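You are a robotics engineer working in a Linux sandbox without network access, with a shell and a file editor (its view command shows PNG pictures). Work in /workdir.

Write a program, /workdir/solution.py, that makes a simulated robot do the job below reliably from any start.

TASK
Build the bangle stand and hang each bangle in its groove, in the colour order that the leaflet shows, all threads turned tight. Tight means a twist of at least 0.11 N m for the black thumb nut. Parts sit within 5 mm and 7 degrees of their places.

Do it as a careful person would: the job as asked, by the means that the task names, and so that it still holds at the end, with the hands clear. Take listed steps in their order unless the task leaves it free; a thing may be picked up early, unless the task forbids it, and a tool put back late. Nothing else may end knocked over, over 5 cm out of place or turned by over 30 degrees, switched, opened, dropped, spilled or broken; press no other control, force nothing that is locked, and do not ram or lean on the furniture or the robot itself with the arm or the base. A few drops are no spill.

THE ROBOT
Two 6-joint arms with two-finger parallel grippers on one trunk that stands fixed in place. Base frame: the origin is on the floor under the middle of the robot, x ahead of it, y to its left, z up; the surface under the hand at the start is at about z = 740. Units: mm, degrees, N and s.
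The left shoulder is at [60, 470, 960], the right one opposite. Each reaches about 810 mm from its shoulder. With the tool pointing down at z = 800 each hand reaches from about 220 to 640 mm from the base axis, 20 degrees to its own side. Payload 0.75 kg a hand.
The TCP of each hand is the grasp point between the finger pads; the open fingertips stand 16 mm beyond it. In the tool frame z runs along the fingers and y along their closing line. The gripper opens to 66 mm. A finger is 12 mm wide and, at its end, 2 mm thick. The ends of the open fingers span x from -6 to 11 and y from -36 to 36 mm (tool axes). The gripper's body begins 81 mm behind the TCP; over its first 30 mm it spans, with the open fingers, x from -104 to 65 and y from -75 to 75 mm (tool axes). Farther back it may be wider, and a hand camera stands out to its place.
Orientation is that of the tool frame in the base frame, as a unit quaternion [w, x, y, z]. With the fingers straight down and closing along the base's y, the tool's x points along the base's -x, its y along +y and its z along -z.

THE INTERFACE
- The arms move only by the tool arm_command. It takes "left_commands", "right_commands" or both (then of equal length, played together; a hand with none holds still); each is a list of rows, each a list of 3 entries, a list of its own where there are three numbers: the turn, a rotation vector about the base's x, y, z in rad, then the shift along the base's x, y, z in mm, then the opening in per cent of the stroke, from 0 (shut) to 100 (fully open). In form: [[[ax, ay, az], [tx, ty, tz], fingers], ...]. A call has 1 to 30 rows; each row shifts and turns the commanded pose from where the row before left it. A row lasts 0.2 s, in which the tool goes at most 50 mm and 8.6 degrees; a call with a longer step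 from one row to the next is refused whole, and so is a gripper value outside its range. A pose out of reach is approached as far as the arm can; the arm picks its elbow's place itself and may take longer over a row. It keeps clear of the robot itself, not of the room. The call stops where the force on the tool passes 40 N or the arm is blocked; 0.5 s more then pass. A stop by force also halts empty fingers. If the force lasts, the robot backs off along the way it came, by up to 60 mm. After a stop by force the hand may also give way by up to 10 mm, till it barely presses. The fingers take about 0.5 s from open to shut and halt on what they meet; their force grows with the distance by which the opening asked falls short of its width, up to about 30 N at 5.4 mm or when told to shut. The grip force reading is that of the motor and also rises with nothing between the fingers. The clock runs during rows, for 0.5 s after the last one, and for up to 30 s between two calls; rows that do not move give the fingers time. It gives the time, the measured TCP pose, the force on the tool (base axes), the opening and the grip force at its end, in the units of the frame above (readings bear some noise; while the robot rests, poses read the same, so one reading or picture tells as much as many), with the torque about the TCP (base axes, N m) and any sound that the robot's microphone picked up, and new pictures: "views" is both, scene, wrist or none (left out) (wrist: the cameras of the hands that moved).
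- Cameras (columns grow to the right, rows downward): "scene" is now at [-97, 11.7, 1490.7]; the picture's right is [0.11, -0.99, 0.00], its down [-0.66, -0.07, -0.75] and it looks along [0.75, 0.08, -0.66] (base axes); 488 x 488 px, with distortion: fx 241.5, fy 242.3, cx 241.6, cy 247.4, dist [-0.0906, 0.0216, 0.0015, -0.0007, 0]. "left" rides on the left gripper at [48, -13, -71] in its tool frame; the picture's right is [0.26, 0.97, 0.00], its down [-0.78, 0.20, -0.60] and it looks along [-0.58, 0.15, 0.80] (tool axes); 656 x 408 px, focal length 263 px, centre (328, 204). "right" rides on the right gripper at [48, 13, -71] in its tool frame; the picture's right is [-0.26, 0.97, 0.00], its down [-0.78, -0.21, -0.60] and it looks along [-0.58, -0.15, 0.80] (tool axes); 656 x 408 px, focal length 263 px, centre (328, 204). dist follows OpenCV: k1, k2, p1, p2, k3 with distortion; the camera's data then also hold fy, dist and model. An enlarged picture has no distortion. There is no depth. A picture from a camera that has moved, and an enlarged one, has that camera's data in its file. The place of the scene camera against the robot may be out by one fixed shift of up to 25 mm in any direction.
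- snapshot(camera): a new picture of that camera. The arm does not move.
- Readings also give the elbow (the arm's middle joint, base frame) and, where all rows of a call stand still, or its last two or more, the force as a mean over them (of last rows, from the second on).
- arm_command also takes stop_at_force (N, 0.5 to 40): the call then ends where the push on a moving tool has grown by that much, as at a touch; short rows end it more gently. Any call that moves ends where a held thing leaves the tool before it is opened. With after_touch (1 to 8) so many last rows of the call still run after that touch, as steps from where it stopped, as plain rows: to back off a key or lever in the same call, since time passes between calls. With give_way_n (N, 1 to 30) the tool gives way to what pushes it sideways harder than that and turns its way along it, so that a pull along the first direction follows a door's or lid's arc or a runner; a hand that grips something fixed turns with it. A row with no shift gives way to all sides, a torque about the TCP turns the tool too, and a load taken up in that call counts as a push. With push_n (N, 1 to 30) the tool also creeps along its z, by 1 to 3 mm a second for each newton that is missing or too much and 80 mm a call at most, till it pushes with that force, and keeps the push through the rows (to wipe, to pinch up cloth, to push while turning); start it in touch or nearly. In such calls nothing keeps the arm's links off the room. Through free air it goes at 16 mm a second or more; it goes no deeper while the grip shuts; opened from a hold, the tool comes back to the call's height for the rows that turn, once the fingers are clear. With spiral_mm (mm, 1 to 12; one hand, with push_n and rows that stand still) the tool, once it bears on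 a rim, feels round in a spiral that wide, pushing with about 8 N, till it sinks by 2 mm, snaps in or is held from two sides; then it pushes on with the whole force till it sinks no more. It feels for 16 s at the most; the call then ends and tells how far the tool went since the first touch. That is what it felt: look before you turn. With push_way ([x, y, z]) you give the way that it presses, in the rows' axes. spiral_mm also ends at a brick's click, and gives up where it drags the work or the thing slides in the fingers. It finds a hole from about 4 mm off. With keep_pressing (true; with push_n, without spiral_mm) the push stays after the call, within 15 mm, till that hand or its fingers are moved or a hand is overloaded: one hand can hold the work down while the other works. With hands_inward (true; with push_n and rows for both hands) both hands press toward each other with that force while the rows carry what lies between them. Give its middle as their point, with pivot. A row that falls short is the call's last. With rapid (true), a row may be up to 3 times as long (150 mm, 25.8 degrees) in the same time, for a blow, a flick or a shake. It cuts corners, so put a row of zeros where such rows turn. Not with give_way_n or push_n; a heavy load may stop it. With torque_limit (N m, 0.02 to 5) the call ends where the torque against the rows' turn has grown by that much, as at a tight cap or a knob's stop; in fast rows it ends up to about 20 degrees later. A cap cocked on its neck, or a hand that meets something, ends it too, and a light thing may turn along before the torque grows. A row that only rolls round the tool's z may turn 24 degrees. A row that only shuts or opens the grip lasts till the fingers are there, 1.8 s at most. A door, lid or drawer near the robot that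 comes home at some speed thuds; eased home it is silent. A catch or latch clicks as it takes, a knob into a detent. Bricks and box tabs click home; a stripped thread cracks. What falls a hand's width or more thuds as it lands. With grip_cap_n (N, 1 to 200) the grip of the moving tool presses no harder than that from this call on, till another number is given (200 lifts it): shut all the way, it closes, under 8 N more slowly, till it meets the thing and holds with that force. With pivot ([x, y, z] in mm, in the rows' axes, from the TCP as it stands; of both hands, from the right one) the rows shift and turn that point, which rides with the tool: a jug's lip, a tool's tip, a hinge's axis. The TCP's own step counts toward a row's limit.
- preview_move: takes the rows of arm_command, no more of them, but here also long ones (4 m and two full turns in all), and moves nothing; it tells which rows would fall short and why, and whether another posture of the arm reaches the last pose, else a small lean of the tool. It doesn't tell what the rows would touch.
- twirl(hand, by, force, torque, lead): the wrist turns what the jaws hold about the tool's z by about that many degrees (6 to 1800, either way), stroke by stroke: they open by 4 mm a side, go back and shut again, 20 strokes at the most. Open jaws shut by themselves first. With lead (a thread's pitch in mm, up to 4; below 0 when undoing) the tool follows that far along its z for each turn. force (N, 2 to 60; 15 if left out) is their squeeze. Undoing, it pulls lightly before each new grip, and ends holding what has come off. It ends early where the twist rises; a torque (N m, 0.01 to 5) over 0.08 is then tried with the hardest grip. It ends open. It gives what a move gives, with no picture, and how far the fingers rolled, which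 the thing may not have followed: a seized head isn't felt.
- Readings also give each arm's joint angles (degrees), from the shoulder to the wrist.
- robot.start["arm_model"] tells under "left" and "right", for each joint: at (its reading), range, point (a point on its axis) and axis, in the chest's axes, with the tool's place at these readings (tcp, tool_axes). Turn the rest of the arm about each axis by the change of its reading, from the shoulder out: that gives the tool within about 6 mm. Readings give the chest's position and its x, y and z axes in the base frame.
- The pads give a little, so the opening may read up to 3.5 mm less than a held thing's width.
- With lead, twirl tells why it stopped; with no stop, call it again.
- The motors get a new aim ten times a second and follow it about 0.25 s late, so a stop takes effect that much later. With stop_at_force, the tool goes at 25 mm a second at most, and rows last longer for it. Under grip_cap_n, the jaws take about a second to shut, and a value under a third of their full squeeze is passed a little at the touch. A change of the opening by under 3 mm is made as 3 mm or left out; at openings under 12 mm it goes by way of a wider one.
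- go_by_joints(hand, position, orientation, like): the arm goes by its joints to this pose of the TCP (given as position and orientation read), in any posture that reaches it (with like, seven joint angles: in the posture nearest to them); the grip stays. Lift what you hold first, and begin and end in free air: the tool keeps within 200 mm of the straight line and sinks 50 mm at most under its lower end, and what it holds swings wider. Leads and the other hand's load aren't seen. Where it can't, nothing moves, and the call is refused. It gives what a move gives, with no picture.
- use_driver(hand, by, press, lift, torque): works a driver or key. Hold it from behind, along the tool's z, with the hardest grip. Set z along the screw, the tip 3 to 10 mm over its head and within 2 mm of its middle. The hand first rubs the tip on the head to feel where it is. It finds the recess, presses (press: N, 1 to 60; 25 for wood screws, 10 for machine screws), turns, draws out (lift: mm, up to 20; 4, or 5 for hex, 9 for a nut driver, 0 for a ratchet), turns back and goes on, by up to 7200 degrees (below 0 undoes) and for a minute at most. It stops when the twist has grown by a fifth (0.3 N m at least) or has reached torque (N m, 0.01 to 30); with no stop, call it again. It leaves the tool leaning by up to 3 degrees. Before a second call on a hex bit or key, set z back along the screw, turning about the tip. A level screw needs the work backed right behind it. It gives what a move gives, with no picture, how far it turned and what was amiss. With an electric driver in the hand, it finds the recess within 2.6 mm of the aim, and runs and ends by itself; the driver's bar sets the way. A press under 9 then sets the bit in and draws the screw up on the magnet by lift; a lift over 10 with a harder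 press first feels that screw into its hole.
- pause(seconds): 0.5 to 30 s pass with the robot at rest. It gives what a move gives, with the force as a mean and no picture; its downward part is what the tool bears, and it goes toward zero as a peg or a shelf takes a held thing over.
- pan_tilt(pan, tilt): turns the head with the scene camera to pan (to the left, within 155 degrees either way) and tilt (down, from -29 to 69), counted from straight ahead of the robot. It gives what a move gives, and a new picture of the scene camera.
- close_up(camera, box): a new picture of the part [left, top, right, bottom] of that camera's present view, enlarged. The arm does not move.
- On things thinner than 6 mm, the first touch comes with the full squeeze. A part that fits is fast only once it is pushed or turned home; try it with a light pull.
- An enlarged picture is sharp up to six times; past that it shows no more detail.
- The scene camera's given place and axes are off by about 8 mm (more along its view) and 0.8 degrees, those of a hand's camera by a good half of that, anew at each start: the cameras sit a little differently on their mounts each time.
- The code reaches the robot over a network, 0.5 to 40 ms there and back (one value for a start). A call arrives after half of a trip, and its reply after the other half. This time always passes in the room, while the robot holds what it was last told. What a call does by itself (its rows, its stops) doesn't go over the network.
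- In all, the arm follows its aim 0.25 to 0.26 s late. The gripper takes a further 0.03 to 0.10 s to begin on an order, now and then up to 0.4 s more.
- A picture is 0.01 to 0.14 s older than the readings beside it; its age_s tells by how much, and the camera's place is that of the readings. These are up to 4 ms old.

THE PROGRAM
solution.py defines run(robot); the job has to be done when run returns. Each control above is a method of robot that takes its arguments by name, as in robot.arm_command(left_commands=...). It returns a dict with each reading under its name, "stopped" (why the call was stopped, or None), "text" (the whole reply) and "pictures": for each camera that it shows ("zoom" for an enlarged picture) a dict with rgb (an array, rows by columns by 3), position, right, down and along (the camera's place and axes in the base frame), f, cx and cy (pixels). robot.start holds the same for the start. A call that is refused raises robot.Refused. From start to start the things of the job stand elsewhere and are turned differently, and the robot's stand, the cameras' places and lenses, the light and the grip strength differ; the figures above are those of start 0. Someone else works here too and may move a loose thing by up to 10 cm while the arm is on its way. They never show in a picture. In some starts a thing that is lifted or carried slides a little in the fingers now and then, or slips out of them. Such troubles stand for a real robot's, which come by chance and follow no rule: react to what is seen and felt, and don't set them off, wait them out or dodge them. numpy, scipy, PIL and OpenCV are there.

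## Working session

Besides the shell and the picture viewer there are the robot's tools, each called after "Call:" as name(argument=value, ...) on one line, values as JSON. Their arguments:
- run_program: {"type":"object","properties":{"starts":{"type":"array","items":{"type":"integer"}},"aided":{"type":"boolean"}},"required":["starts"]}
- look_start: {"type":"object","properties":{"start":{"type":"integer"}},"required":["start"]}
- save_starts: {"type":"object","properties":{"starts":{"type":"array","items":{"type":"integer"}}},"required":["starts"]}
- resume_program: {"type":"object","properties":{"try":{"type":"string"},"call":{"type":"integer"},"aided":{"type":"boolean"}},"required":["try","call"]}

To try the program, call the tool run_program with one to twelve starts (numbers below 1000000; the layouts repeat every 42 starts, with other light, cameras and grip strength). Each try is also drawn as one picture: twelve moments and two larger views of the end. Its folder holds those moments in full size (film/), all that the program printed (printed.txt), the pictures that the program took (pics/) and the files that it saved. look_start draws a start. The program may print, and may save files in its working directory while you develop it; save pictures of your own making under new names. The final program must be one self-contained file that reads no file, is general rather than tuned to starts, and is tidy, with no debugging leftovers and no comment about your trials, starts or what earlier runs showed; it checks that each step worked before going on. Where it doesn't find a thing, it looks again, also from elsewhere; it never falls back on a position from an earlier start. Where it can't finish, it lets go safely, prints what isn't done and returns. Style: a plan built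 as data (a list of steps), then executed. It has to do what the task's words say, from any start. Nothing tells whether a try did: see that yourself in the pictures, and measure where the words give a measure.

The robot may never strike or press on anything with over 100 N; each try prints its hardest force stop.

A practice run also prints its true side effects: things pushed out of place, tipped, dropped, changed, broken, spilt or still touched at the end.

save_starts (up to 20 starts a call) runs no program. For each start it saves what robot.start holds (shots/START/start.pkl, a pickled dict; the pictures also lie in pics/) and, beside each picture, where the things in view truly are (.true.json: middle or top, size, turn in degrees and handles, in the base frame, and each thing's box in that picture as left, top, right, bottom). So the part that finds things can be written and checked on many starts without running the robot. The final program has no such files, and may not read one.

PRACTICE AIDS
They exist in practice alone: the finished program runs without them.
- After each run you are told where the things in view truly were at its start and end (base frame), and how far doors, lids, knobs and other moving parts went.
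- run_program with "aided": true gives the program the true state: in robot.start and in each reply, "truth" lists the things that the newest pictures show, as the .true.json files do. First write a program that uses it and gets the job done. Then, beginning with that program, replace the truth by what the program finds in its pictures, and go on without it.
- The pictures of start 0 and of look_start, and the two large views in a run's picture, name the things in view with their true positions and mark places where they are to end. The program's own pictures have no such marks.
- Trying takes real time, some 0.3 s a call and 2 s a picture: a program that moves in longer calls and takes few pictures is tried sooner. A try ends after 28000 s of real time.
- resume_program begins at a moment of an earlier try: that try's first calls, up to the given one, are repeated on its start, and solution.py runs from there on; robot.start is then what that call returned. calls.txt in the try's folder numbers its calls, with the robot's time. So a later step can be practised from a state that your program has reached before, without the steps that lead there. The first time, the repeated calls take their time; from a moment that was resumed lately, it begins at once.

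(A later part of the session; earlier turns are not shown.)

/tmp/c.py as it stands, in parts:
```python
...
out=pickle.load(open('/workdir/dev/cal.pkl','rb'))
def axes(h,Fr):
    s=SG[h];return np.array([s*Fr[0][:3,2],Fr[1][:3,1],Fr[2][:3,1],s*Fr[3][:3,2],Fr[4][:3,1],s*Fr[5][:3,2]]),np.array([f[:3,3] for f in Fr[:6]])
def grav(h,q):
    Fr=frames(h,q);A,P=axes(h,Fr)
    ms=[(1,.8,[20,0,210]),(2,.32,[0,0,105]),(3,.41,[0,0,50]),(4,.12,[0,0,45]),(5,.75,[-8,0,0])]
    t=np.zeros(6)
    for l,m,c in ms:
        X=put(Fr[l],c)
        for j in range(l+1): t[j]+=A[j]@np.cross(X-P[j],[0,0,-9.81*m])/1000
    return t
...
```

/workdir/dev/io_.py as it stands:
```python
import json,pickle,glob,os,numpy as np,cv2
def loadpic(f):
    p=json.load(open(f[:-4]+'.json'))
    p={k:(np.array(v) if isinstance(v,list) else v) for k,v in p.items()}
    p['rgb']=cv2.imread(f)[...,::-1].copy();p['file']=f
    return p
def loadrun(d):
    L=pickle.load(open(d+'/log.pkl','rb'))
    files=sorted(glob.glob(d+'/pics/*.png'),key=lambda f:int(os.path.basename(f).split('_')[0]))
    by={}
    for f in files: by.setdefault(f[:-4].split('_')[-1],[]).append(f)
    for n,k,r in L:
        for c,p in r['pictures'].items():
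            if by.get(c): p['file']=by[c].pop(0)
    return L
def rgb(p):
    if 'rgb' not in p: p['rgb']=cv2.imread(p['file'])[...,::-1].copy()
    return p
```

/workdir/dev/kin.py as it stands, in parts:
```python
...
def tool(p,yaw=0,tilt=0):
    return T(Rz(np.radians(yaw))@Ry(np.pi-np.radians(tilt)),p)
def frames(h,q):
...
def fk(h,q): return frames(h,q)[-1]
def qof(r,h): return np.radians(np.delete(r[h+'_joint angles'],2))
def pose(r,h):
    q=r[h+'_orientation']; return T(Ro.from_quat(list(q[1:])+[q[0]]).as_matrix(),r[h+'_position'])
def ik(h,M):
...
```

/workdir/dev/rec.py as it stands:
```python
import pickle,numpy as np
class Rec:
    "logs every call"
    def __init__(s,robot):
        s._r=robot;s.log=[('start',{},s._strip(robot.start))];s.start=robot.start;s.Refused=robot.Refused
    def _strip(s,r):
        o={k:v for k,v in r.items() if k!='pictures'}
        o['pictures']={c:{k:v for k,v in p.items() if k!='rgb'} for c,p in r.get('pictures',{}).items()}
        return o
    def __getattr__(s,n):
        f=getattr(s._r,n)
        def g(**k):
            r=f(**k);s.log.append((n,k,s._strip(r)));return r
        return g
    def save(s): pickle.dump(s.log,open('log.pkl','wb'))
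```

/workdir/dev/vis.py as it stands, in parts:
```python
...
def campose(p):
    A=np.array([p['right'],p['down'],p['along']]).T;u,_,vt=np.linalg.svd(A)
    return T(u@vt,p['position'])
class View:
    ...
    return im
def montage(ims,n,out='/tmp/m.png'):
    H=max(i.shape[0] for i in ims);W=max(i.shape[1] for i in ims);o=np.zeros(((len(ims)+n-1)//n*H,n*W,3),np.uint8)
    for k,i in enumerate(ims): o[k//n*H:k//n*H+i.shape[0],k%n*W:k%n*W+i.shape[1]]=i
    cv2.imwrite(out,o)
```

```bash
cd /workdir; cat > /tmp/c5.py <<'E'
import sys; sys.path.insert(0,'/tmp')
from c import *
for s in(0,9):
  for h in SH:
    D=[d for d in out[s][1] if d['h']==h]
    for d in D:
        Fr=frames(h,d['q']);A,P=axes(h,Fr);t=d['P'][:3,3]
        d['tau']=-(np.cross(A,t-P)@d['force']/1000+A@d['mom']);d['e']=d['qc']-d['q'];d['g']=grav(h,d['q'])
    print(s,h)
    for j in range(6):
        X=np.array([[d['e'][j],d['g'][j],1] for d in D]);y=np.array([d['tau'][j] for d in D])
        c=np.linalg.lstsq(X,y,rcond=None)[0]
        B=[d for d in D if not d['ramp'] and abs(d['q'][j]-d['q0'][j])>.02]
        X2=np.array([[np.sign(d['q'][j]-d['q0'][j]),d['g'][j],1] for d in B]);y2=np.degrees([d['e'][j] for d in B]);c2=np.linalg.lstsq(X2,y2,rcond=None)[0]
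        print('  j',j+1,'tau=',c,'res',(y-X@c).std().round(3),'sd',y.std().round(3),'| e(deg)=',c2,'res',(y2-X2@c2).std().round(2),'g',X[:,1].min().round(2),X[:,1].max().round(2))
D=[d for d in out[9][1] if d['h']=='left' and d['ramp']==20]
for a,b in zip(D[:20],D[1:]):
    qa,qb=ik('left',a['P']),ik('left',b['P']);print(np.degrees(b['qc']-a['qc']),np.degrees(b['q']-a['q']),np.degrees(b['e']),b['tau'])
E
python3 /tmp/c5.py
```

```text
0 left
  j 1 tau= [19.25  0.   -0.02] res 0.265 sd 0.28 | e(deg)= [0.19 0.   0.07] res 0.14 g 0.0 0.0
  j 2 tau= [-12.65  -0.07   0.14] res 0.394 sd 0.415 | e(deg)= [ 0.43 -0.22  0.85] res 0.57 g 3.08 9.33
  j 3 tau= [20.53 -2.74 10.51] res 0.981 sd 1.017 | e(deg)= [ 0.18  2.06 -8.31] res 0.58 g 3.64 4.04
  j 4 tau= [ 7.1   0.09 -0.01] res 0.111 sd 0.113 | e(deg)= [ 0.01 -1.11  0.09] res 0.22 g -0.37 0.36
  j 5 tau= [28.72 -0.72  0.27] res 0.765 sd 0.81 | e(deg)= [-0.09 -0.9  -0.32] res 0.43 g -0.09 0.34
  j 6 tau= [ 4.76 -4.4  -0.01] res 0.025 sd 0.039 | e(deg)= [  0.3  -23.88   0.15] res 0.26 g -0.0 0.0
0 right
  j 1 tau= [17.32 -0.    0.06] res 0.388 sd 0.399 | e(deg)= [ 0.21  0.   -0.18] res 0.25 g 0.0 0.0
  j 2 tau= [-0.56 -0.03  0.08] res 0.416 sd 0.418 | e(deg)= [ 0.53 -0.14  0.33] res 0.69 g 1.6 9.71
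  j 3 tau= [32.91 -2.24  9.14] res 0.842 sd 0.936 | e(deg)= [ 0.47  0.62 -3.19] res 0.83 g 3.72 4.18
  j 4 tau= [-0.11 -0.1   0.  ] res 0.123 sd 0.127 | e(deg)= [ 0.12 -0.87  0.15] res 0.21 g -0.52 0.38
  j 5 tau= [24.38  0.91 -0.24] res 0.733 sd 0.752 | e(deg)= [ 0.   -1.77  0.26] res 0.45 g -0.04 0.41
  j 6 tau= [ 3.36 -1.29  0.01] res 0.03 sd 0.039 | e(deg)= [ 0.42 16.71 -0.28] res 0.31 g -0.0 0.0
9 left
  j 1 tau= [11.    0.   -0.03] res 0.289 sd 0.294 | e(deg)= [0.21 0.   0.08] res 0.2 g 0.0 0.0
  j 2 tau= [-14.03  -0.1    0.25] res 0.324 sd 0.372 | e(deg)= [ 0.78 -0.19  0.28] res 0.3 g -0.05 9.61
  j 3 tau= [81.89 -0.33  2.21] res 0.73 sd 1.034 | e(deg)= [ 0.47 -0.64  1.75] res 0.56 g 3.62 4.24
  j 4 tau= [ 8.52  0.08 -0.02] res 0.131 sd 0.136 | e(deg)= [ 0.18 -0.77 -0.05] res 0.18 g -0.4 0.5
  j 5 tau= [36.19  2.   -0.52] res 0.696 sd 0.726 | e(deg)= [ 0.05 -1.22  0.27] res 0.31 g -0.11 0.33
  j 6 tau= [ 3.51  2.92 -0.02] res 0.033 sd 0.042 | e(deg)= [ 0.5  24.13  0.23] res 0.29 g -0.0 0.0
9 right
  j 1 tau= [6.27 0.   0.05] res 0.299 sd 0.301 | e(deg)= [ 0.21  0.   -0.27] res 0.39 g 0.0 0.0
  j 2 tau= [-2.17 -0.04  0.08] res 0.313 sd 0.319 | e(deg)= [ 0.51 -0.16  0.46] res 0.54 g 1.95 9.34
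  j 3 tau= [65.1   0.13  0.11] res 0.618 sd 0.89 | e(deg)= [ 0.29  0.35 -2.14] res 0.63 g 3.64 4.16
  j 4 tau= [ 3.19 -0.08  0.01] res 0.105 sd 0.111 | e(deg)= [ 0.16 -0.54  0.22] res 0.42 g -0.53 0.43
  j 5 tau= [16.25  2.03 -0.5 ] res 0.611 sd 0.632 | e(deg)= [-0.05 -1.67  0.28] res 0.35 g -0.11 0.49
  j 6 tau= [ 1.46 -3.86  0.01] res 0.036 sd 0.039 | e(deg)= [ 0.36 99.06 -0.41] res 0.65 g -0.0 0.0
[ 0.15 -0.17  0.17  0.25  0.25  0.25] [ 0.2 -0.2  0.2 -0.1  0.   0.8] [ 0.39 -2.02 -0.4   0.44  0.39  0.31] [0.17 0.57 1.63 0.02 1.02 0.05]
[ 0.15 -0.17  0.17  0.25  0.25  0.25] [ 0.  -0.4  0.6  0.8  0.1  0. ] [ 0.54 -1.79 -0.82 -0.11  0.54  0.56] [ 0.38 -0.19  1.07  0.09  0.89 -0.  ]
[ 0.15 -0.18  0.18  0.25  0.25  0.25] [ 0.2 -0.2  0.2  0.   0.3  0.2] [ 0.49 -1.77 -0.85  0.14  0.49  0.61] [ 0.12 -0.02  1.    0.05  0.75  0.05]
[ 0.15 -0.17  0.17  0.25  0.25  0.25] [ 0.3 -0.1  0.1  0.   0.5  0.2] [ 0.34 -1.84 -0.77  0.39  0.24  0.66] [ 0.11 -0.08  1.07  0.01  0.89  0.03]
[ 0.15 -0.18  0.18  0.25  0.25  0.25] [ 0.1 -0.4  0.1  0.4  0.3  0.1] [ 0.39 -1.62 -0.7   0.24  0.19  0.81] [ 0.01 -0.34  0.91 -0.01  0.84  0.03]
[ 0.15 -0.18  0.17  0.25  0.25  0.25] [ 0.  -0.1  0.2  0.6  0.1  0.3] [ 0.54 -1.69 -0.72 -0.11  0.34  0.76] [-0.09  0.15  1.18 -0.01  0.83  0.08]
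[ 0.15 -0.17  0.17  0.25  0.25  0.25] [ 0.3 -0.1  0.  -0.1  0.4  0.3] [ 0.39 -1.77 -0.55  0.24  0.19  0.71] [-0.34  0.05  1.18 -0.14  0.86  0.04]
[-0.15  0.17 -0.17 -0.25 -0.25 -0.25] [0.1 0.  0.  0.  0.1 0.1] [ 0.14 -1.59 -0.72 -0.01 -0.16  0.36] [-0.25 -0.53  0.02 -0.08  0.25  0.01]
[-0.15  0.18 -0.17 -0.25 -0.25 -0.25] [ 0.   0.   0.  -0.5 -0.4  0. ] [-0.01 -1.42 -0.9   0.24 -0.01  0.11] [ 0.07 -0.24  0.33  0.03  0.28  0.01]
[-0.15  0.18 -0.18 -0.25 -0.25 -0.25] [ 0.   0.   0.   0.  -0.2  0. ] [-0.16 -1.24 -1.07 -0.01 -0.06 -0.14] [ 0.03 -0.33 -0.28 -0.03 -0.12 -0.04]
[-0.15  0.17 -0.17 -0.25 -0.25 -0.25] [ 0.   0.   0.  -0.3 -0.1 -0.4] [-0.31 -1.07 -1.25  0.04 -0.21  0.01] [-0.1  -0.92 -0.9  -0.08 -0.31 -0.06]
[-0.15  0.18 -0.18 -0.25 -0.25 -0.25] [-0.2  0.  -0.5 -0.1  0.  -0.2] [-0.26 -0.89 -0.92 -0.11 -0.46 -0.04] [-0.01 -0.27 -1.34 -0.   -0.92 -0.04]
[-0.15  0.17 -0.17 -0.25 -0.25 -0.25] [-0.3  0.  -0.1 -0.2 -0.5 -0.4] [-0.11 -0.72 -1.   -0.16 -0.21  0.11] [-0.06 -0.3  -0.95 -0.01 -0.6  -0.04]
[-0.15  0.17 -0.17 -0.25 -0.25 -0.25] [ 0.   0.   0.  -0.3 -0.5  0. ] [-0.26 -0.54 -1.17 -0.11  0.04 -0.14] [-0.22 -0.63 -1.03 -0.1  -0.55 -0.04]
[-0.15  0.18 -0.18 -0.25 -0.25 -0.25] [ 0.   0.3 -0.1 -0.4 -0.1  0. ] [-0.41 -0.67 -1.25  0.04 -0.11 -0.39] [-0.08 -0.41 -1.42 -0.01 -0.91 -0.02]
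[-0.15  0.18 -0.18 -0.25 -0.25 -0.25] [-0.1  0.3 -0.7 -0.4  0.   0. ] [-0.46 -0.79 -0.72  0.19 -0.36 -0.64] [ 0.08 -0.34 -1.45 -0.01 -0.95 -0.06]
[-0.15  0.18 -0.17 -0.25 -0.25 -0.25] [-0.4  0.   0.   0.  -0.5 -1. ] [-0.21 -0.62 -0.9  -0.06 -0.11  0.11] [-0.04 -0.11 -0.79 -0.01 -0.57 -0.04]
[-0.15  0.18 -0.18 -0.25 -0.25 -0.25] [ 0.   0.1  0.  -0.3 -0.4  0. ] [-0.36 -0.54 -1.07 -0.01  0.04 -0.14] [-0.15 -0.3  -0.69 -0.05 -0.43 -0.01]
[-0.15  0.17 -0.17 -0.25 -0.25 -0.25] [-0.1  0.2  0.  -0.4 -0.4  0. ] [-0.41 -0.57 -1.25  0.14  0.19 -0.39] [ 0.28  0.07 -0.78  0.03 -0.63 -0.06]
[-0.15  0.18 -0.17 -0.25 -0.25 -0.25] [-0.2  0.2 -0.2 -0.1 -0.1 -0.7] [-0.36 -0.59 -1.22 -0.01  0.04  0.06] [-0.08 -0.08 -1.08 -0.05 -0.79 -0.04]
```

```bash
mkdir -p /workdir/src; cd /workdir; cat > src/10_geometry.py <<'E'
import cv2
import numpy as np
from scipy.spatial.transform import Rotation

# ---------------------------------------------------------------- geometry

EX, EY, EZ = np.eye(3)
rad, deg, norm = np.radians, np.degrees, np.linalg.norm


def rot(vector):
    return Rotation.from_rotvec(vector).as_matrix()


def rotvec(matrix):
    return Rotation.from_matrix(matrix[:3, :3]).as_rotvec()


def frame(turn=None, place=None):
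    out = np.eye(4)
    if turn is not None:
        out[:3, :3] = turn
    if place is not None:
        out[:3, 3] = place
    return out


def spin(axis, angle):
    """The matrix that turns about a coordinate axis (0, 1 or 2)."""
    out, i, j = np.eye(3), (axis + 1) % 3, (axis + 2) % 3
    out[i, i] = out[j, j] = np.cos(angle)
    out[j, i] = np.sin(angle)
    out[i, j] = -out[j, i]
    return out


def shift(x=0.0, y=0.0, z=0.0):
    return frame(None, [x, y, z])


def level(place, yaw=0.0):
    return frame(spin(2, rad(yaw)), place)


def tool_pose(place, yaw=0.0, tilt=0.0):
    """Fingers down, camera facing yaw, the fingers then swung that way by tilt."""
    return frame(spin(2, rad(yaw)) @ spin(1, np.pi - rad(tilt)), place)


def inv(pose):
    return frame(pose[:3, :3].T, -pose[:3, :3].T @ pose[:3, 3])


def put(pose, points):
    return np.asarray(points, float) @ pose[:3, :3].T + pose[:3, 3]


def unit(vectors):
    vectors = np.asarray(vectors, float)
    return vectors / np.maximum(norm(vectors, axis=-1, keepdims=True), 1e-12)


def yaw_of(vector):
    return deg(np.arctan2(vector[1], vector[0]))


def heading(yaw):
    return np.array([np.cos(rad(yaw)), np.sin(rad(yaw)), 0.0])


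def wrap(angle, period=360.0):
    return (angle + period / 2) % period - period / 2


def angle_between(a, b):
    return deg(np.arccos(np.clip(unit(a) @ unit(b), -1, 1)))


def turn_about(point, vector):
    turn = rot(vector)
    return frame(turn, point - turn @ point)


def twist(motion, point):
    """A rigid motion as its rotation vector and the shift of one point."""
    return np.r_[rotvec(motion), put(motion, point) - point]


def blend(a, b, share):
    return frame(rot(share * rotvec(b @ inv(a))) @ a[:3, :3], a[:3, 3] + share * (b[:3, 3] - a[:3, 3]))


def spread(turn, move):
    """The covariance of a twist, from deviations in degrees and mm."""
    return np.diag(np.r_[rad(np.broadcast_to(turn, 3)), np.broadcast_to(move, 3)] ** 2)


class Trouble(Exception):
    """A step did not work out."""


E
cat > src/20_kinematics.py <<'E'
# -------------------------------------------------------------- kinematics

SIDE = {"left": -1.0, "right": 1.0}
SHOULDER = {"left": np.array([60.0, 470.0, 960.0]), "right": np.array([60.0, -470.0, 960.0])}
ELBOW, FOREARM, HAND = np.array([59.6, 0.0, 300.0]), 300.0, 199.7
JOINT_RANGE = rad([[-170, 170], [-100, 67], [24, 165], [-170, 170], [8, 120], [-170, 170]])
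LINK_MASSES = [(1, 0.8, [20, 0, 210]), (2, 0.32, [0, 0, 105]), (3, 0.41, [0, 0, 50]),
               (4, 0.12, [0, 0, 45]), (5, 0.75, [-8, 0, 0])]

# Errors of an arm: joint zeros, base shift, base tilt, link lengths, sag per N m, camera mount.
ERROR_SD = np.r_[rad([1.5, 1.5, 2, 3, 2, 3]), [15, 15, 8], rad([0.8, 0.8]), [4, 4, 2],
                 rad([0.05, 0.15, 0.3, 0.4, 0.2]), rad([0.4, 0.4, 0.4]), [3, 3, 3]]
NO_ERROR = np.zeros(len(ERROR_SD))


def links(hand, q, error=NO_ERROR):
    """The frames of the six joints and of the tool."""
    side = SIDE[hand]
    steps = [(2, side, [0, 0, 0]), (1, 1, [0, 0, 0]), (1, 1, ELBOW + error[11] * EZ),
             (2, side, [0, 0, 200 + error[12]]), (1, 1, [0, 0, 100]), (2, side, [0, 0, 104.7 + error[13]])]
    pose = frame(spin(0, error[9]) @ spin(1, error[10]), SHOULDER[hand] + error[6:9])
    out = []
    for angle, (axis, sign, offset) in zip(q, steps):
        pose = pose @ frame(spin(axis, sign * angle), offset)
        out.append(pose)
    return out + [pose @ shift(z=95)]


def joint_axes(hand, frames):
    side = SIDE[hand]
    axes = [f[:3, i] * s for f, i, s in zip(frames, [2, 1, 1, 2, 1, 2], [side, 1, 1, side, 1, side])]
    return np.array(axes), np.array([f[:3, 3] for f in frames[:6]])


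def gravity_torque(hand, q):
    frames = links(hand, q)
    axes, points = joint_axes(hand, frames)
    torque = np.zeros(6)
    for link, mass, centre in LINK_MASSES:
        arms = put(frames[link], centre) - points[:link + 1]
        torque[:link + 1] += (axes[:link + 1] * np.cross(arms, -9.81e-3 * mass * EZ)).sum(1)
    return torque


def true_links(hand, q, error):
    return links(hand, q + error[:6] + np.r_[0, error[14:19]] * gravity_torque(hand, q), error)


def solve_joints(hand, pose):
    """Joint angles, elbow up, for a tool pose as the motors read it; None if it is too far."""
    side, upper = SIDE[hand], norm(ELBOW)
    wrist = pose[:3, 3] - HAND * pose[:3, 2] - SHOULDER[hand]
    cosine = (wrist @ wrist - upper ** 2 - FOREARM ** 2) / (2 * upper * FOREARM)
    if abs(cosine) >= 1:
        return None
    bend, kink = np.arccos(cosine), np.arctan2(ELBOW[0], ELBOW[2])
    waist = np.arctan2(wrist[1], wrist[0])
    shoulder = (np.arctan2(norm(wrist[:2]), wrist[2]) - kink
                - np.arctan2(FOREARM * np.sin(bend), upper + FOREARM * cosine))
    rest = (spin(2, waist) @ spin(1, shoulder + bend + kink)).T @ pose[:3, :3]
    return np.array([side * waist, shoulder, bend + kink, side * np.arctan2(rest[1, 2], rest[0, 2]),
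                     np.arccos(np.clip(rest[2, 2], -1, 1)), side * np.arctan2(rest[2, 1], -rest[2, 0])])


E
cat > src/30_vision.py <<'E'
# ------------------------------------------------------------------ vision

def camera_pose(picture):
    u, _, vt = np.linalg.svd(np.array([picture["right"], picture["down"], picture["along"]]).T)
    return frame(u @ vt, picture["position"])


def white_point(rgb):
    pixels = rgb[::4, ::4].reshape(-1, 3).astype(float)
    light = pixels.mean(1)
    plain = (light > 90) & (pixels.max(1) < 250) & (np.ptp(pixels, axis=1) < 0.25 * light)
    return np.median(pixels[plain] / light[plain, None], axis=0) if plain.sum() > 100 else np.ones(3)


class View:
    """A picture without distortion, white balanced, with the place of its camera."""

    def __init__(self, picture, pose, white):
        self.pose, self.f = pose, picture["f"]
        self.centre = np.array([picture["cx"], picture["cy"]]) - 0.5
        self.image = cv2.GaussianBlur((picture["rgb"] / white).astype(np.float32), (0, 0), 0.7)
        self.size = np.array(self.image.shape[1::-1])
        self.blind = np.zeros(self.image.shape[:2], np.uint8)

    @property
    def eye(self):
        return self.pose[:3, 3]

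    def depth(self, points):
        return (np.asarray(points) - self.eye) @ self.pose[:3, 2]

    def project(self, points):
        local = put(inv(self.pose), points)
        return self.centre + self.f * local[..., :2] / np.maximum(local[..., 2:], 1e-3)

    def rays(self, pixels):
        flat = (np.asarray(pixels, float) - self.centre) / self.f
        return np.concatenate([flat, np.ones(flat.shape[:-1] + (1,))], -1) @ self.pose[:3, :3].T

    def at_height(self, pixels, height):
        rays = self.rays(pixels)
        return self.eye + rays * (height - self.eye[2]) / rays[..., 2:]

    def colours(self, pixels):
        grid = pixels.reshape(pixels.shape[0], -1, 2).astype(np.float32)
        out = cv2.remap(self.image, grid[..., 0], grid[..., 1], cv2.INTER_LINEAR, borderMode=cv2.BORDER_REPLICATE)
        return out.reshape(pixels.shape[:-1] + (3,))

    def shows(self, pixels, margin=3):
        inside = ((pixels >= margin) & (pixels <= self.size - 1 - margin)).all(-1)
        index = np.clip(np.round(pixels), 0, self.size - 1).astype(int)
        return inside & (self.blind[index[..., 1], index[..., 0]] == 0)

    def plan(self, pose, half, step):
        """The picture as it falls on the x-y plane of a frame (rows along y), and where it is valid."""
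        x, y = np.meshgrid(np.arange(-half[0], half[0] + step / 2, step), np.arange(-half[1], half[1] + step / 2, step))
        points = put(pose, np.stack([x, y, 0 * x], -1))
        pixels = self.project(points)
        return self.colours(pixels), self.shows(pixels) & (self.depth(points) > 1)


def is_wood(colour):
    red, green, blue = np.moveaxis(colour, -1, 0)
    share = (green - blue) / np.maximum(red - blue, 1)
    return (red - blue > 0.2 * (colour.mean(-1) + 15)) & (share > 0.25) & (share < 0.8)


# How an edge looks: the outline of a material, a crease in it, or the lip of a dark hole.
OUTLINE, CREASE, LIP = range(3)


def edge_rows(points, along, outward, kind):
    count = len(points)
    return np.c_[points, np.broadcast_to(along, (count, 3)), np.broadcast_to(outward, (count, 3)),
                 np.broadcast_to(kind, count)]


def stations(start, end, step):
    count = max(2, int(norm(np.subtract(end, start)) / step))
    return start + np.subtract(end, start) * ((np.arange(count) + 0.5) / count)[:, None]


class Box:
    def __init__(self, low, high, step=3.0):
        self.low, self.high = np.array(low, float), np.array(high, float)
        rows, axes = [], np.eye(3)
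        for a in range(3):
            b, c = (a + 1) % 3, (a + 2) % 3
            for sb in (-1, 1):
                for sc in (-1, 1):
                    start = np.where(sb * axes[b] + sc * axes[c] > 0, self.high, self.low)
                    points = stations(start, start + axes[a] * (self.high - self.low), step)
                    rows.append(np.c_[points, np.tile(np.r_[axes[a], sb * axes[b], sc * axes[c]], (len(points), 1))])
        self.rows = np.vstack(rows)
        self.corners = np.array([[x, y, z] for x in (low[0], high[0]) for y in (low[1], high[1])
                                 for z in (low[2], high[2])], float)

    def edges(self, eye):
        rows = self.rows
        sight = unit(eye - rows[:, :3])
        one, two = (sight * rows[:, 6:9]).sum(1), (sight * rows[:, 9:12]).sum(1)
        low, high = np.minimum(one, two), np.maximum(one, two)
        keep = (high > 0.04) & ((low < 0) | (low > 0.12))
        return edge_rows(rows[:, :3], rows[:, 3:6], rows[:, 6:9] + rows[:, 9:12],
                         np.where(low > 0, CREASE, OUTLINE))[keep]

    def hides(self, points, ends, grow=-0.15):
        way = ends - points
        way = np.where(np.abs(way) < 1e-9, 1e-9, way)
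        a, b = (self.low - grow - points) / way, (self.high + grow - points) / way
        enter, leave = np.minimum(a, b).max(-1), np.maximum(a, b).min(-1)
        return (leave > np.maximum(enter, 0)) & (enter < 1)


def hole_lips(centre, length, width, step=3.0):
    rows = []
    for along, across, long, wide in ((EX, EY, length, width), (EY, EX, width, length)):
        for side in (-1, 1):
            middle = np.array(centre) + side * across * wide / 2
            rows.append(edge_rows(stations(middle - 0.4 * long * along, middle + 0.4 * long * along, step),
                                  along, -side * across, LIP))
    return np.vstack(rows)


class Shape:
    """Solids of one material. hue is the colour direction in which it stands out, if it has one."""

    def __init__(self, solids, material, hue=None, marks=None, covers=()):
        self.solids, self.material, self.hue, self.marks = solids, material, hue, marks
        self.all_solids = list(solids) + list(covers)
        self.corners = np.vstack([solid.corners for solid in self.all_solids])

    def edges(self, eye):
        rows = [solid.edges(eye) for solid in self.solids]
        for i, solid in enumerate(self.solids):
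            for other in self.all_solids:
                if other is not solid:
                    points = rows[i][:, :3]
                    rows[i] = rows[i][~other.hides(points + 0.4 * unit(eye - points), eye)]
        return np.vstack(rows + ([self.marks(eye)] if self.marks else []))

    def hides(self, points, ends, grow=-0.15):
        return np.any([solid.hides(points, ends, grow) for solid in self.all_solids], axis=0)


def edge_peaks(view, shape, points, along, outward, kind, reach):
    """For each model edge point, the picture edge found along its normal within reach pixels."""
    pixel = view.project(points)
    tangent = unit(view.project(points + 0.1 * along) - pixel)
    normal = tangent[:, ::-1] * [-1, 1]
    normal *= np.where(((view.project(points + 0.1 * outward) - pixel) * normal).sum(1) < 0, -1, 1)[:, None]
    step = 0.5 if reach <= 6 else 1.0
    offsets = np.arange(-reach - 4, reach + 4.01, step)
    grid = (pixel[:, None, None] + offsets[None, :, None, None] * normal[:, None, None]
            + np.array([-1.5, 0, 1.5])[None, None, :, None] * tangent[:, None, None])
    colour = view.colours(grid).mean(2)

    def beside(values, pixels):
        return np.roll(values, -int(pixels / step), axis=1)

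    drop = beside(colour, -1) - beside(colour, 1)
    inner, outer = beside(colour, -3), beside(colour, 3)
    own, other = shape.material(inner), shape.material(outer)
    if shape.hue is None:
        outline, apart = 0.5 * norm(drop, axis=-1), ~other
    else:
        outline, apart = drop @ shape.hue, outer @ shape.hue < 0.5 * (inner @ shape.hue)
    kind = kind[:, None]
    strength = np.choose(kind, [outline, 0.5 * np.abs(drop.mean(-1)), 0.5 * drop.mean(-1)])
    fits = own & np.choose(kind, [apart, other, outer.mean(-1) < 0.75 * inner.mean(-1)])
    peak = (strength >= beside(strength, step)) & (strength > beside(strength, -step)) & (strength > 3)
    score = np.where(peak & fits & (np.abs(offsets) <= reach),
                     np.minimum(strength, 25) * np.exp(-0.5 * (offsets / reach) ** 2), 0)
    row, best = np.arange(len(points)), score.argmax(1)
    before, here, after = (strength[row, best + i] for i in (-1, 0, 1))
    fine = np.clip(0.5 * (before - after) / np.minimum(before - 2 * here + after, -1e-6), -1, 1)
    found = pixel + (offsets[best] + step * fine)[:, None] * normal
    return found, normal, (score[row, best] > 0) & view.shows(found)


def visible_edges(shape, pose, view, others, margin):
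    rows = shape.edges(put(inv(pose), view.eye))
    points = put(pose, rows[:, :3])
    keep = (view.depth(points) > 20) & view.shows(view.project(points), -margin)
    beyond = points + 600 * unit(points - view.eye)
    for other, place in others:
        back = inv(place)
        keep &= ~other.hides(put(back, points + 2 * unit(view.eye - points)), put(back, view.eye), 0.7)
        if other.material is shape.material:
            rows[other.hides(put(back, points), put(back, beyond)) & (rows[:, 9] == OUTLINE), 9] = CREASE
    return rows[keep]


class Fit:
    """The pose of a shape that best matches its edges in some views, given a prior.

    The prior is the covariance of the twist about a point. others are (shape, pose) pairs in the way.
    """

    def __init__(self, shape, pose, views, prior, about=None, reaches=(16, 8, 4, 3), others=()):
        about = pose[:3, 3] if about is None else about
        prior, motion = np.linalg.inv(prior), np.eye(4)
        for reach in reaches:
            now, seen = motion @ pose, []
            for view in views:
                rows = visible_edges(shape, now, view, others, reach - 6)
                if len(rows):
                    turn = now[:3, :3].T
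                    found, normal, good = edge_peaks(view, shape, put(now, rows[:, :3]), rows[:, 3:6] @ turn,
                                                     rows[:, 6:9] @ turn, rows[:, 9].astype(int), reach)
                    seen.append((view, rows[good], found[good], normal[good], (rows[:, 9] == OUTLINE).sum()))
            for step in range(6):
                centre, scale = put(motion, about), max(0.5, 0.5 * reach * 0.65 ** step)
                info, push = np.zeros((6, 6)), -prior @ twist(motion, about)
                self.count, hits, wanted = 0, 0, 0
                for view, rows, found, normal, outlines in seen:
                    points = put(motion @ pose, rows[:, :3])
                    local = put(inv(view.pose), points)
                    miss = ((found - view.project(points)) * normal).sum(1)
                    slope = np.c_[normal, -(normal * local[:, :2]).sum(1) / local[:, 2]] * view.f / local[:, 2:]
                    slope = slope @ view.pose[:3, :3].T
                    slope = np.c_[np.cross(points - centre, slope), slope]
                    weight = np.where(rows[:, 9] == LIP, 0.3, 1) / (1 + (miss / scale) ** 2) ** 2 / max(1, scale) ** 2
                    info += slope.T @ (slope * weight[:, None])
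                    push += slope.T @ (weight * miss)
                    close = np.abs(miss) < 1.5
                    self.count += close.sum()
                    hits, wanted = hits + (close & (rows[:, 9] == OUTLINE)).sum(), wanted + outlines
                change = np.linalg.solve(info + prior, push)
                motion = frame(None, change[3:]) @ turn_about(centre, change[:3]) @ motion
        self.pose, self.info, self.seen = motion @ pose, info, seen
        self.share = hits / max(wanted, 1)
        self.cov = np.linalg.inv(info + prior)


def outline_mask(shape, pose, view, shrink=1.0):
    mask = np.zeros((view.size[::-1] / shrink).astype(int), np.uint8)
    for solid in shape.solids:
        pixels = np.clip(view.project(put(pose, solid.corners)) / shrink, -3000, 3000)
        cv2.fillConvexPoly(mask, cv2.convexHull(np.round(pixels * 8).astype(np.int32)), 1, shift=3)
    return mask


def slide_onto(shape, pose, view, reach):
    """The pose swung about the camera so that the shape covers most of its material, within reach pixels."""
    shrink = max(1.0, reach / 20)
    mask = outline_mask(shape, pose, view, shrink)
    size = mask.shape[::-1]
    template = 2.0 * mask - cv2.dilate(mask, np.ones((11, 11), np.uint8))
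    score = np.where(shape.material(view.image), 1.0, np.where(view.image.mean(-1) > 60, -1.0, 0)) * (view.blind == 0)
    pad = int(reach / shrink)
    score = np.pad(cv2.resize(score, size, interpolation=cv2.INTER_AREA), pad)
    match = cv2.matchTemplate(score.astype(np.float32), template.astype(np.float32), cv2.TM_CCORR)
    match *= 1 - 0.03 * (np.mgrid[-1:1:match.shape[0] * 1j, -1:1:match.shape[1] * 1j] ** 2).sum(0)
    moved = (np.array(cv2.minMaxLoc(match)[3]) - pad) * shrink
    middle = np.argwhere(mask).mean(0)[::-1] * shrink if mask.any() else view.centre
    return turn_about(view.eye, np.cross(unit(view.rays(middle)), unit(view.rays(middle + moved)))) @ pose


E
cat > src/40_parts.py <<'E'
# ------------------------------------------------------------------- parts

TABLE, FOOT_TOP = 740.0, 764.0
WOOD_HUE = np.array([1.0, 0.0, -1.0])

# The foot's frame: the middle of its top face, x from the sign's slot toward the tall post's hole.
HOLE_X = {"short": -64.0, "middling": 16.0, "tall": 96.0}
SLOT_X = -100.0
FOOT_LIPS = np.vstack([hole_lips([x, 0, -0.6], 18.0, 18.0) for x in HOLE_X.values()])
FOOT = Shape([Box([-120, -80, -21], [120, 80, 0], 4.0)], is_wood, WOOD_HUE, lambda eye: FOOT_LIPS)

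E
cat > src/50_robot.py <<'E'

# --------------------------------------------------------- arms and cameras

STICK = rad([0.27, 0.62, 0.3, 0.15, 0.12, 0.3])      # the lag that it takes to move each joint
SAG = rad([0, -0.18, -0.07, -0.8, -1.2, 0])          # the lag that each N m of gravity adds
STILL = [[0.0, 0.0, 0.0], [0.0, 0.0, 0.0]]
FULL_OPENING = 66.0


def window(camera, pose, points, margin):
    """The box of a camera's plain picture that holds these points, in the picture's own proportions."""
    local = put(inv(pose), points)
    flat = local[:, :2] / np.maximum(local[:, 2:], 1)
    k1, k2 = camera.get("dist", (0, 0))[:2]
    r2 = np.minimum((flat ** 2).sum(1, keepdims=True), 2)
    pixels = camera["f"] * flat * (1 + k1 * r2 + k2 * r2 ** 2) + [camera["cx"], camera["cy"]]
    size = np.array(camera["rgb"].shape[1::-1], float)
    low, high = np.clip(pixels.min(0), 0, size), np.clip(pixels.max(0), 0, size)
    pad = 2 * margin * camera["f"] / max(np.median(local[:, 2]), 30)
    half = size / 2 * np.clip(((high - low + pad) / size).max(), 1 / 6, 1)
    middle = np.clip((low + high) / 2, half, size - half)
    return [float(v) for v in np.r_[middle - half, middle + half]]


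class Head:
    """The scene camera. It stays still and fixes the frame in which all places are told."""

    def __init__(self, robot):
        self.robot, self.camera = robot, robot.start["pictures"]["scene"]
        self.pose, self.white = camera_pose(self.camera), white_point(self.camera["rgb"])

    def look(self, points, margin=25.0):
        reply = self.robot.close_up(camera="scene", box=window(self.camera, self.pose, points, margin))
        return View(reply["pictures"]["zoom"], self.pose, self.white)


class Arm:
    """One arm with its camera. Poses are true ones: the readings, corrected by what the camera has shown."""

    def __init__(self, robot, hand):
        self.robot, self.hand = robot, hand
        self.error, self.error_cov, self.sights = NO_ERROR.copy(), np.diag(ERROR_SD ** 2), []
        self.camera = robot.start["pictures"][hand]
        self.white = white_point(self.camera["rgb"])
        self.opening, self.lean, self.bias = FULL_OPENING, np.zeros(6), np.zeros(6)
        self.read(robot.start)
        self.mount = inv(self.reading) @ camera_pose(self.camera)
        self.command = self.reading

    def read(self, reply):
        self.reply = reply
        w, x, y, z = reply[self.hand + "_orientation"]
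        self.q = rad(np.delete(reply[self.hand + "_joint angles"], 2))
        told = frame(Rotation.from_quat([x, y, z, w]).as_matrix(), reply[self.hand + "_position"])
        self.reading = frame(blend(told, links(self.hand, self.q)[-1], 0.5)[:3, :3], told[:3, 3])
        self.width = reply[self.hand + "_width"]
        self.force = np.array(reply[self.hand + "_contact_force"])

    def corrected(self, q, reading, error=None):
        error = self.error if error is None else error
        return true_links(self.hand, q, error)[-1] @ inv(links(self.hand, q)[-1]) @ reading

    @property
    def pose(self):
        return self.corrected(self.q, self.reading)

    @property
    def shoulder(self):
        return SHOULDER[self.hand] + self.error[6:9]

    def true_mount(self, error=None):
        error = self.error if error is None else error
        return self.mount @ frame(rot(error[19:22]), error[22:25])

    def joints_for(self, pose):
        """The readings at which the tool truly is at this pose; None if it cannot get there."""
        reading = pose @ inv(self.corrected(self.q, self.reading)) @ self.reading
        reading[:3, 3] = pose[:3, 3] - self.error[6:9] - 10 * unit(pose[:3, 3] - self.shoulder)
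        for _ in range(4):
            q = solve_joints(self.hand, reading)
            if q is None:
                return None
            reading = reading @ inv(true_links(self.hand, q, self.error)[-1]) @ pose
        return solve_joints(self.hand, reading)

    def reaches(self, pose):
        q = self.joints_for(pose)
        return q is not None and (q > JOINT_RANGE[:, 0]).all() and (q < JOINT_RANGE[:, 1]).all()

    # The camera

    def look(self, points=None, margin=15.0):
        if points is None:
            picture = self.robot.snapshot(camera=self.hand)["pictures"][self.hand]
        else:
            box = window(self.camera, self.pose @ self.true_mount(), points, margin)
            picture = self.robot.close_up(camera=self.hand, box=box)["pictures"]["zoom"]
        reading = camera_pose(picture) @ inv(self.mount)
        view = View(picture, self.corrected(self.q, reading) @ self.true_mount(), self.white)
        view.reading = (self.q, reading)
        return view

    def camera_slopes(self, q, reading, error):
        """The camera's pose, and its twist about its own place for a unit of each error."""
        camera = self.corrected(q, reading, error) @ self.true_mount(error)
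        frames, eye = true_links(self.hand, q, error), camera[:3, 3]
        axes, points = joint_axes(self.hand, frames)
        joints = np.c_[axes, np.cross(axes, eye - points)]
        base = np.c_[np.eye(3), np.cross(np.eye(3), eye - frames[0][:3, 3])]
        slides = [np.r_[0, 0, 0, way] for way in (EX, EY, EZ, frames[1][:3, 2], frames[2][:3, 2], frames[4][:3, 2])]
        sags = joints[1:] * gravity_torque(self.hand, q)[1:, None]
        return camera, np.vstack([joints, slides[:3], base[:2], slides[3:], sags,
                                  np.kron(np.eye(2), camera[:3, :3].T)]).T

    def sight(self, view, shape, pose, others=()):
        """Learn the arm's errors from a view of a shape whose pose is known. Returns whether it was seen."""
        noise = spread(0.06, 0.35)
        _, slopes = self.camera_slopes(*view.reading, self.error)
        prior = slopes @ self.error_cov @ slopes.T + noise
        doubt = view.f * np.sqrt(np.trace(prior[:3, :3]) + np.trace(prior[3:, 3:]) / 200 ** 2)
        start = slide_onto(shape, pose, view, min(90, 2.5 * doubt)) if doubt > 6 else pose
        fit = Fit(shape, start, [view], 2 * prior, view.eye, (24, 12, 6, 4, 3) if doubt > 6 else (10, 5, 3), others)
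        if fit.count < 60 or fit.share < 0.45:
            return False
        view.pose = pose @ inv(fit.pose) @ view.pose
        turn = np.kron(np.eye(2), (pose @ inv(fit.pose))[:3, :3])
        info = turn @ fit.info @ turn.T
        self.sights.append((*view.reading, view.pose, info @ np.linalg.inv(np.eye(6) + noise @ info)))
        self.calibrate()
        return True

    def calibrate(self):
        for _ in range(3):
            total, push = np.diag(ERROR_SD ** -2), -self.error / ERROR_SD ** 2
            for q, reading, measured, info in self.sights:
                camera, slopes = self.camera_slopes(q, reading, self.error)
                miss = twist(measured @ inv(camera), camera[:3, 3])
                weight = info / max(1.0, np.sqrt(abs(miss @ info @ miss) / 16))
                total, push = total + slopes.T @ weight @ slopes, push + slopes.T @ weight @ miss
            self.error = self.error + np.linalg.solve(total, push)
        self.error_cov = np.linalg.inv(total)

    # Motion

    def aim(self, q, lean):
        """The command that brings the soft joints to rest at q, each pulled the way that lean says."""
        return links(self.hand, q + SAG * gravity_torque(self.hand, q) + self.bias + STICK * lean)[-1]

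    def lag(self):
        aimed = solve_joints(self.hand, self.command)
        return np.zeros(6) if aimed is None else aimed - self.q - SAG * gravity_torque(self.hand, self.q)

    def row_to(self, command):
        row = [rotvec(command @ inv(self.command)).tolist(), (command[:3, 3] - self.command[:3, 3]).tolist()]
        self.command = command
        return row

    def send(self, rows, free=True, **options):
        """Run rows of [turn, shift] with the present opening. Returns why they were stopped, or None."""
        before, share = self.q, 100 * self.opening / FULL_OPENING
        for first in range(0, len(rows), 30):
            commands = [row + [share] for row in rows[first:first + 30]]
            self.read(self.robot.arm_command(**{self.hand + "_commands": commands}, **options))
            if self.reply["stopped"] or "push_n" in options:
                self.command = self.aim(self.q, 0)
                return self.reply["stopped"]
        if free:
            moved = np.abs(self.q - before) > rad(0.15)
            self.bias += 0.6 * moved * (self.lag() - STICK * self.lean - self.bias)
        return None

    def rows_through(self, poses, step=30.0, turn_step=6.5):
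        rows, here, q = [], self.pose, self.q
        for pose in poses:
            gap = twist(pose @ inv(here), here[:3, 3])
            count = int(max(norm(gap[3:]) / step, deg(norm(gap[:3])) / turn_step)) + 1
            for i in range(1, count + 1):
                ahead = self.joints_for(blend(here, pose, i / count))
                if ahead is None:
                    raise Trouble(f"the {self.hand} arm cannot reach {pose[:3, 3].round()}")
                self.lean = np.clip((ahead - q) / rad(0.12), -1, 1)
                start, command, q = self.command, self.aim(ahead, self.lean), ahead
                gap = twist(command @ inv(start), start[:3, 3])
                parts = int(max(norm(gap[3:]) / 49, deg(norm(gap[:3])) / 8.5)) + 1
                rows += [self.row_to(blend(start, command, k / parts)) for k in range(1, parts + 1)]
            here = pose
        return rows

    def move(self, *poses, step=30.0, turn_step=6.5, free=True):
        command = self.command
        try:
            rows = self.rows_through(poses, step, turn_step)
        except Trouble:
            self.command = command
            raise
        stopped = self.send(rows, free)
        if stopped:
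            raise Trouble(f"the {self.hand} arm was stopped: {stopped}")

    def jump(self, pose):
        """Go by the joints; this also tells exactly what the command is."""
        self.bias[:] = 0
        self.command = self.aim(self.joints_for(pose), 0)
        x, y, z, w = Rotation.from_matrix(self.command[:3, :3]).as_quat()
        self.read(self.robot.go_by_joints(hand=self.hand, position=self.command[:3, 3].tolist(),
                                          orientation=[w, x, y, z]))

    def settle(self, pose, point=None, within=0.8, turn_within=0.8, tries=8, weights=(1, 1, 1)):
        """Nudge the sticking joints till a point that rides with the tool is where it is at this pose."""
        local = np.zeros(3) if point is None else put(inv(pose), point)
        for attempt in range(tries + 1):
            here = self.pose
            miss = twist(pose @ inv(here), put(here, local))
            good = norm(miss[3:] * weights) < within and deg(norm(miss[:3])) < turn_within
            if good or attempt == tries:
                return good
            axes, points = joint_axes(self.hand, true_links(self.hand, self.q, self.error))
            slopes = np.c_[axes, np.cross(axes, put(here, local) - points)].T
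            scale = np.r_[np.full(3, 1 / rad(turn_within)), np.array(weights) / within * 1.5]
            slopes, miss, best = slopes * scale[:, None], miss * scale, (np.inf, None)
            for choice in range(1, 64):
                used = (choice >> np.arange(6)) & 1 == 1
                change = np.zeros(6)
                change[used] = np.linalg.solve(slopes[:, used].T @ slopes[:, used] + np.eye(used.sum()) / rad(3) ** 2,
                                               slopes[:, used].T @ miss)
                cost = norm(slopes @ change - miss) ** 2 + norm(slopes[:, used] * rad(0.1)) ** 2
                best = min(best, (cost, change), key=lambda item: item[0])
            change, before = best[1], self.q
            self.lean = np.sign(change)
            self.send([self.row_to(self.aim(self.q + change, self.lean))])
            self.bias += (np.abs(self.q - before) < rad(0.05)) * np.clip(change, -rad(0.15), rad(0.15))

    def grip(self, opening, force=None):
        self.opening = float(np.clip(opening, 0, FULL_OPENING))
        self.send([STILL], free=False, **({} if force is None else {"grip_cap_n": force}))
        return self.width


E
cat > src/60_bench.py <<'E'
# --------------------------------------------------------------- the bench

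PARK = {"left": tool_pose([290, 440, 1060]), "right": tool_pose([290, -430, 1060])}
ON_TABLE = spread([0.02, 0.02, 6], [15, 15, 0.05])


def best_match(score, template, angles):
    """Where and at which angle a template fits a map best: (match, pixel, angle)."""
    middle, best = (template.shape[1] / 2 - 0.5, template.shape[0] / 2 - 0.5), (-np.inf,)
    for angle in angles:
        turned = cv2.warpAffine(template, cv2.getRotationMatrix2D(middle, -angle, 1), template.shape[::-1])
        _, top, _, pixel = cv2.minMaxLoc(cv2.filter2D(score, -1, turned, borderType=cv2.BORDER_CONSTANT))
        best = max(best, (top / np.abs(template).sum(), pixel, angle))
    return best


def plate_template(half, band, step):
    reach = int((norm(half) + band) / step) + 1
    y, x = np.abs(np.mgrid[-reach:reach + 1, -reach:reach + 1] * step)
    beyond = np.maximum(x - half[0], y - half[1])
    return np.where(beyond < 0, 1.0, np.where(beyond < band, -1.0, 0.0)).astype(np.float32)


class Bench:
    """The robot and what it knows of the things on the table."""

    def __init__(self, robot):
        self.robot, self.head = robot, Head(robot)
        self.left, self.right = Arm(robot, "left"), Arm(robot, "right")
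        self.foot, self.placed = None, {}

    def overview(self):
        view = self.head.look(np.array([[x, y, TABLE] for x in (250, 750) for y in (-520, 520)]), 0)
        return view

    def search_foot(self):
        """The foot's rough pose, from a view of the whole table."""
        half, step, middle = np.array([330, 400]), 4.0, np.array([500, 0, FOOT_TOP - 6])
        colour, valid = self.overview().plan(level(middle), half, step)
        score = (np.where(is_wood(colour), 1.0, -1.0) * valid).astype(np.float32)
        match, pixel, angle = best_match(score, plate_template([122, 82], 24, step), range(0, 180, 4))
        if match < 0.4:
            raise Trouble("the foot is not in sight")
        return level(np.r_[middle[:2] - half + step * np.array(pixel), FOOT_TOP], angle)

    def slot_forward(self, pose, view):
        """Of the two ways round that the foot can lie, the one with the holes where it is dark."""
        spots = [[x, 0, 0] for x in HOLE_X.values()] + [[SLOT_X, y, 0] for y in (-24, 0, 24)]
        options = [pose, pose @ level([0, 0, 0], 180)]
        return min(options, key=lambda p: view.colours(view.project(put(p, spots))).mean())

    def fix_head(self):
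        """Find the foot, and correct the head's height and tilt so that it lies level on the table."""
        rough = self.search_foot()
        view = self.head.look(put(rough, FOOT.corners), 30)
        pose = slide_onto(FOOT, rough, view, 30)
        pose = Fit(FOOT, pose, [view], spread([1, 1, 4], 20), reaches=(24, 12, 6)).pose
        fit = Fit(FOOT, self.slot_forward(pose, view), [view], spread([1, 1, 4], 20), reaches=(8, 4, 3, 3))
        if fit.share < 0.7:
            raise Trouble("the foot is not seen clearly")
        upright = turn_about(view.eye, np.cross(fit.pose[:3, 2], EZ))
        correction = shift(z=FOOT_TOP - (upright @ fit.pose)[2, 3]) @ upright
        self.head.pose = correction @ self.head.pose
        self.foot = level((correction @ fit.pose)[:3, 3], yaw_of((correction @ fit.pose)[:3, 0]))

    def calibration_poses(self, arm):
        """Poses in which the hand camera sees the foot, with the joints as different as may be."""
        toward, poses = yaw_of(self.foot[:3, 3] - arm.shoulder), []
        for swing, tilt, height in ((0, 0, 1010), (-65, 12, 960), (-50, -22, 930), (0, 30, 900),
                                    (55, -20, 960), (70, 20, 990), (20, -10, 900)):
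            for extra in range(0, 200, 10):
                pose = tool_pose([0, 0, height], toward + swing, tilt)
                eye, sight = put(pose, arm.mount[:3, 3]), pose[:3, :3] @ unit([-0.33, 0, 1])
                pose[:2, 3] = (self.foot[:3, 3] - eye - sight * (FOOT_TOP - eye[2]) / sight[2]
                               - extra * heading(toward))[:2]
                if arm.reaches(frame(None, 15 * heading(toward)) @ pose):
                    poses.append(pose)
                    break
        return poses

    def calibrate(self, arm):
        for pose in self.calibration_poses(arm):
            arm.move(pose)
            arm.sight(arm.look(), FOOT, self.foot)
        if len(arm.sights) < 4:
            raise Trouble(f"the {arm.hand} camera does not see the foot")


E
cat > dev/lib.py <<'E'
"dev: the library as a module"
import glob
for _f in sorted(glob.glob('/workdir/src/*.py')): exec(compile(open(_f).read(),_f,'exec'))
np.set_printoptions(precision=2,suppress=True,linewidth=170)
def draw(view,items=(),fit=None,sc=1,others=()):
    im=cv2.resize(np.clip(view.image,0,255).astype(np.uint8)[...,::-1],None,fx=sc,fy=sc,interpolation=cv2.INTER_CUBIC)
    def dot(u,c):
        u=(u+.5)*sc-.5
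        if np.abs(u).max()<5000: cv2.circle(im,(int(round(u[0]*8)),int(round(u[1]*8))),5,c,-1,cv2.LINE_AA,3)
    for shape,pose in items:
        for r in visible_edges(shape,pose,view,others,0): dot(view.project(put(pose,r[:3])),(0,0,255))
    if fit is not None:
        for s in fit.seen:
            if s[0] is view:
                for u in s[2]: dot(u,(0,255,0))
    return im
def montage(ims,n,out='/tmp/m.png',sc=1):
    H=max(i.shape[0] for i in ims);W=max(i.shape[1] for i in ims);o=np.zeros(((len(ims)+n-1)//n*H,n*W,3),np.uint8)
    for k,i in enumerate(ims): o[k//n*H:k//n*H+i.shape[0],k%n*W:k%n*W+i.shape[1]]=i
    cv2.imwrite(out,o if sc==1 else cv2.resize(o,None,fx=sc,fy=sc,interpolation=cv2.INTER_AREA))
E
cat > solution.py <<'E'
import sys,pickle; sys.path.insert(0,'/workdir/dev')
from lib import *
from rec import Rec
def run(robot):
    rb=Rec(robot)
    try: main(rb)
    finally: rb.save()
def main(rb):
    b=Bench(rb);V={}
    for a in(b.left,b.right): a.jump(PARK[a.hand])
    b.fix_head();print('foot',b.foot[:3,3],yaw_of(b.foot[:3,0]),b.head.pose[:3,3])
    for a in(b.left,b.right):
        b.calibrate(a);a.move(PARK[a.hand]);e=a.error
        print(a.hand,len(a.sights),deg(e[:6]),e[6:9],deg(e[9:11]),e[11:14],deg(e[14:22]),e[22:])
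        for q,r,m,i in a.sights: c=a.camera_slopes(q,r,e)[0];t=twist(m@inv(c),c[:3,3]);print('   ',deg(t[:3]),t[3:])
    off=b.foot[:3,3]-[459,92,764]
    def aim(a,P,yaw,tilt,dist):
        M=tool_pose([0,0,0],yaw,tilt);C=M@a.mount;M[:3,3]=np.array(P)+off-C[:3,3]-dist*(M[:3,:3]@unit([-.36,0,1]));return M
    def shot(n,a,P,r): 
        v=a.look(np.array([np.array(P)+off]),r);V[n]=v
    L,R=b.left,b.right
    for i,x in enumerate((-64,96)):
        P=put(b.foot,[x-15*(i==0),0,0])-off;L.move(aim(L,P,0 if i==0 else 3,-5,190));shot(f'hole{i}',L,P,40)
    rng=np.random.default_rng(0)
    for i in range(10):
        M=tool_pose([430,120,880]+rng.uniform(-15,15,3),-45,10);L.move(M);e0=twist(M@inv(L.pose),L.pose[:3,3])[3:];n=len(rb.log)
        ok=L.settle(M,M[:3,3]-[0,0,80],within=.6,weights=(1,1,.5),tries=12);print('settle',e0,ok,len(rb.log)-n)
    L.move(tool_pose([400,250,1000],0,20))
    L.move(aim(L,[543,356,850],-12,35,260));shot('posts',L,[543,356,850],120);shot('posttop',L,[543,356,925],40);shot('short',L,[528,290,815],45)
    L.move(tool_pose([380,330,980],-12,0),aim(L,[410,384,764],-12,-12,220));shot('roll',L,[410,384,764],80);shot('hub',L,[410,384,764],30);shot('roll2',L,[482,319,764],60)
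    L.move(aim(L,[410,384,764],-12,20,220));shot('rollb',L,[410,384,764],80)
    L.move(PARK['left'])
    R.move(aim(R,[526,-270,770],10,15,200));shot('sign',R,[526,-270,770],45);shot('nut',R,[508,-215,755],25)
    R.move(aim(R,[526,-270,770],70,0,200));shot('signb',R,[526,-270,770],45);shot('nutb',R,[508,-215,755],25)
    R.move(aim(R,[412,-141,777],10,-10,200));shot('blue',R,[412,-141,777],45);shot('nutc',R,[400,-105,750],25)
    R.move(aim(R,[349,-322,777],80,25,200));shot('yellow',R,[349,-322,777],45)
    R.move(aim(R,[390,-230,777],10,-15,300));shot('tray',R,[420,-230,750],170)
    # the fingers
    R.move(aim(R,[380,20,950],75,40,230));L.grip(30)
    for i,y in enumerate((-15,-105)):
        L.move(tool_pose([380,20,930]+off,y,0));shot(f'fing{i}',R,L.pose[:3,3]-off+[0,0,25],55);V[f'fing{i}'].other=L.pose;V[f'fing{i}'].width=L.width
        shot(f'body{i}',R,L.pose[:3,3]-off+[0,0,80],150);V[f'body{i}'].other=L.pose
        V[f'sfing{i}']=b.head.look(np.array([L.pose[:3,3]+[0,0,60]]),100);V[f'sfing{i}'].other=L.pose
    for w in(66,30,12): L.grip(w);V[f'own{w}']=L.look();V[f'own{w}'].other=L.pose;V[f'own{w}'].width=L.width
    pickle.dump((V,b.foot,off,{a.hand:(a.error,a.error_cov,a.sights) for a in(L,R)},b.head.pose),open('views.pkl','wb'))
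E
```

```text
(no output)
```

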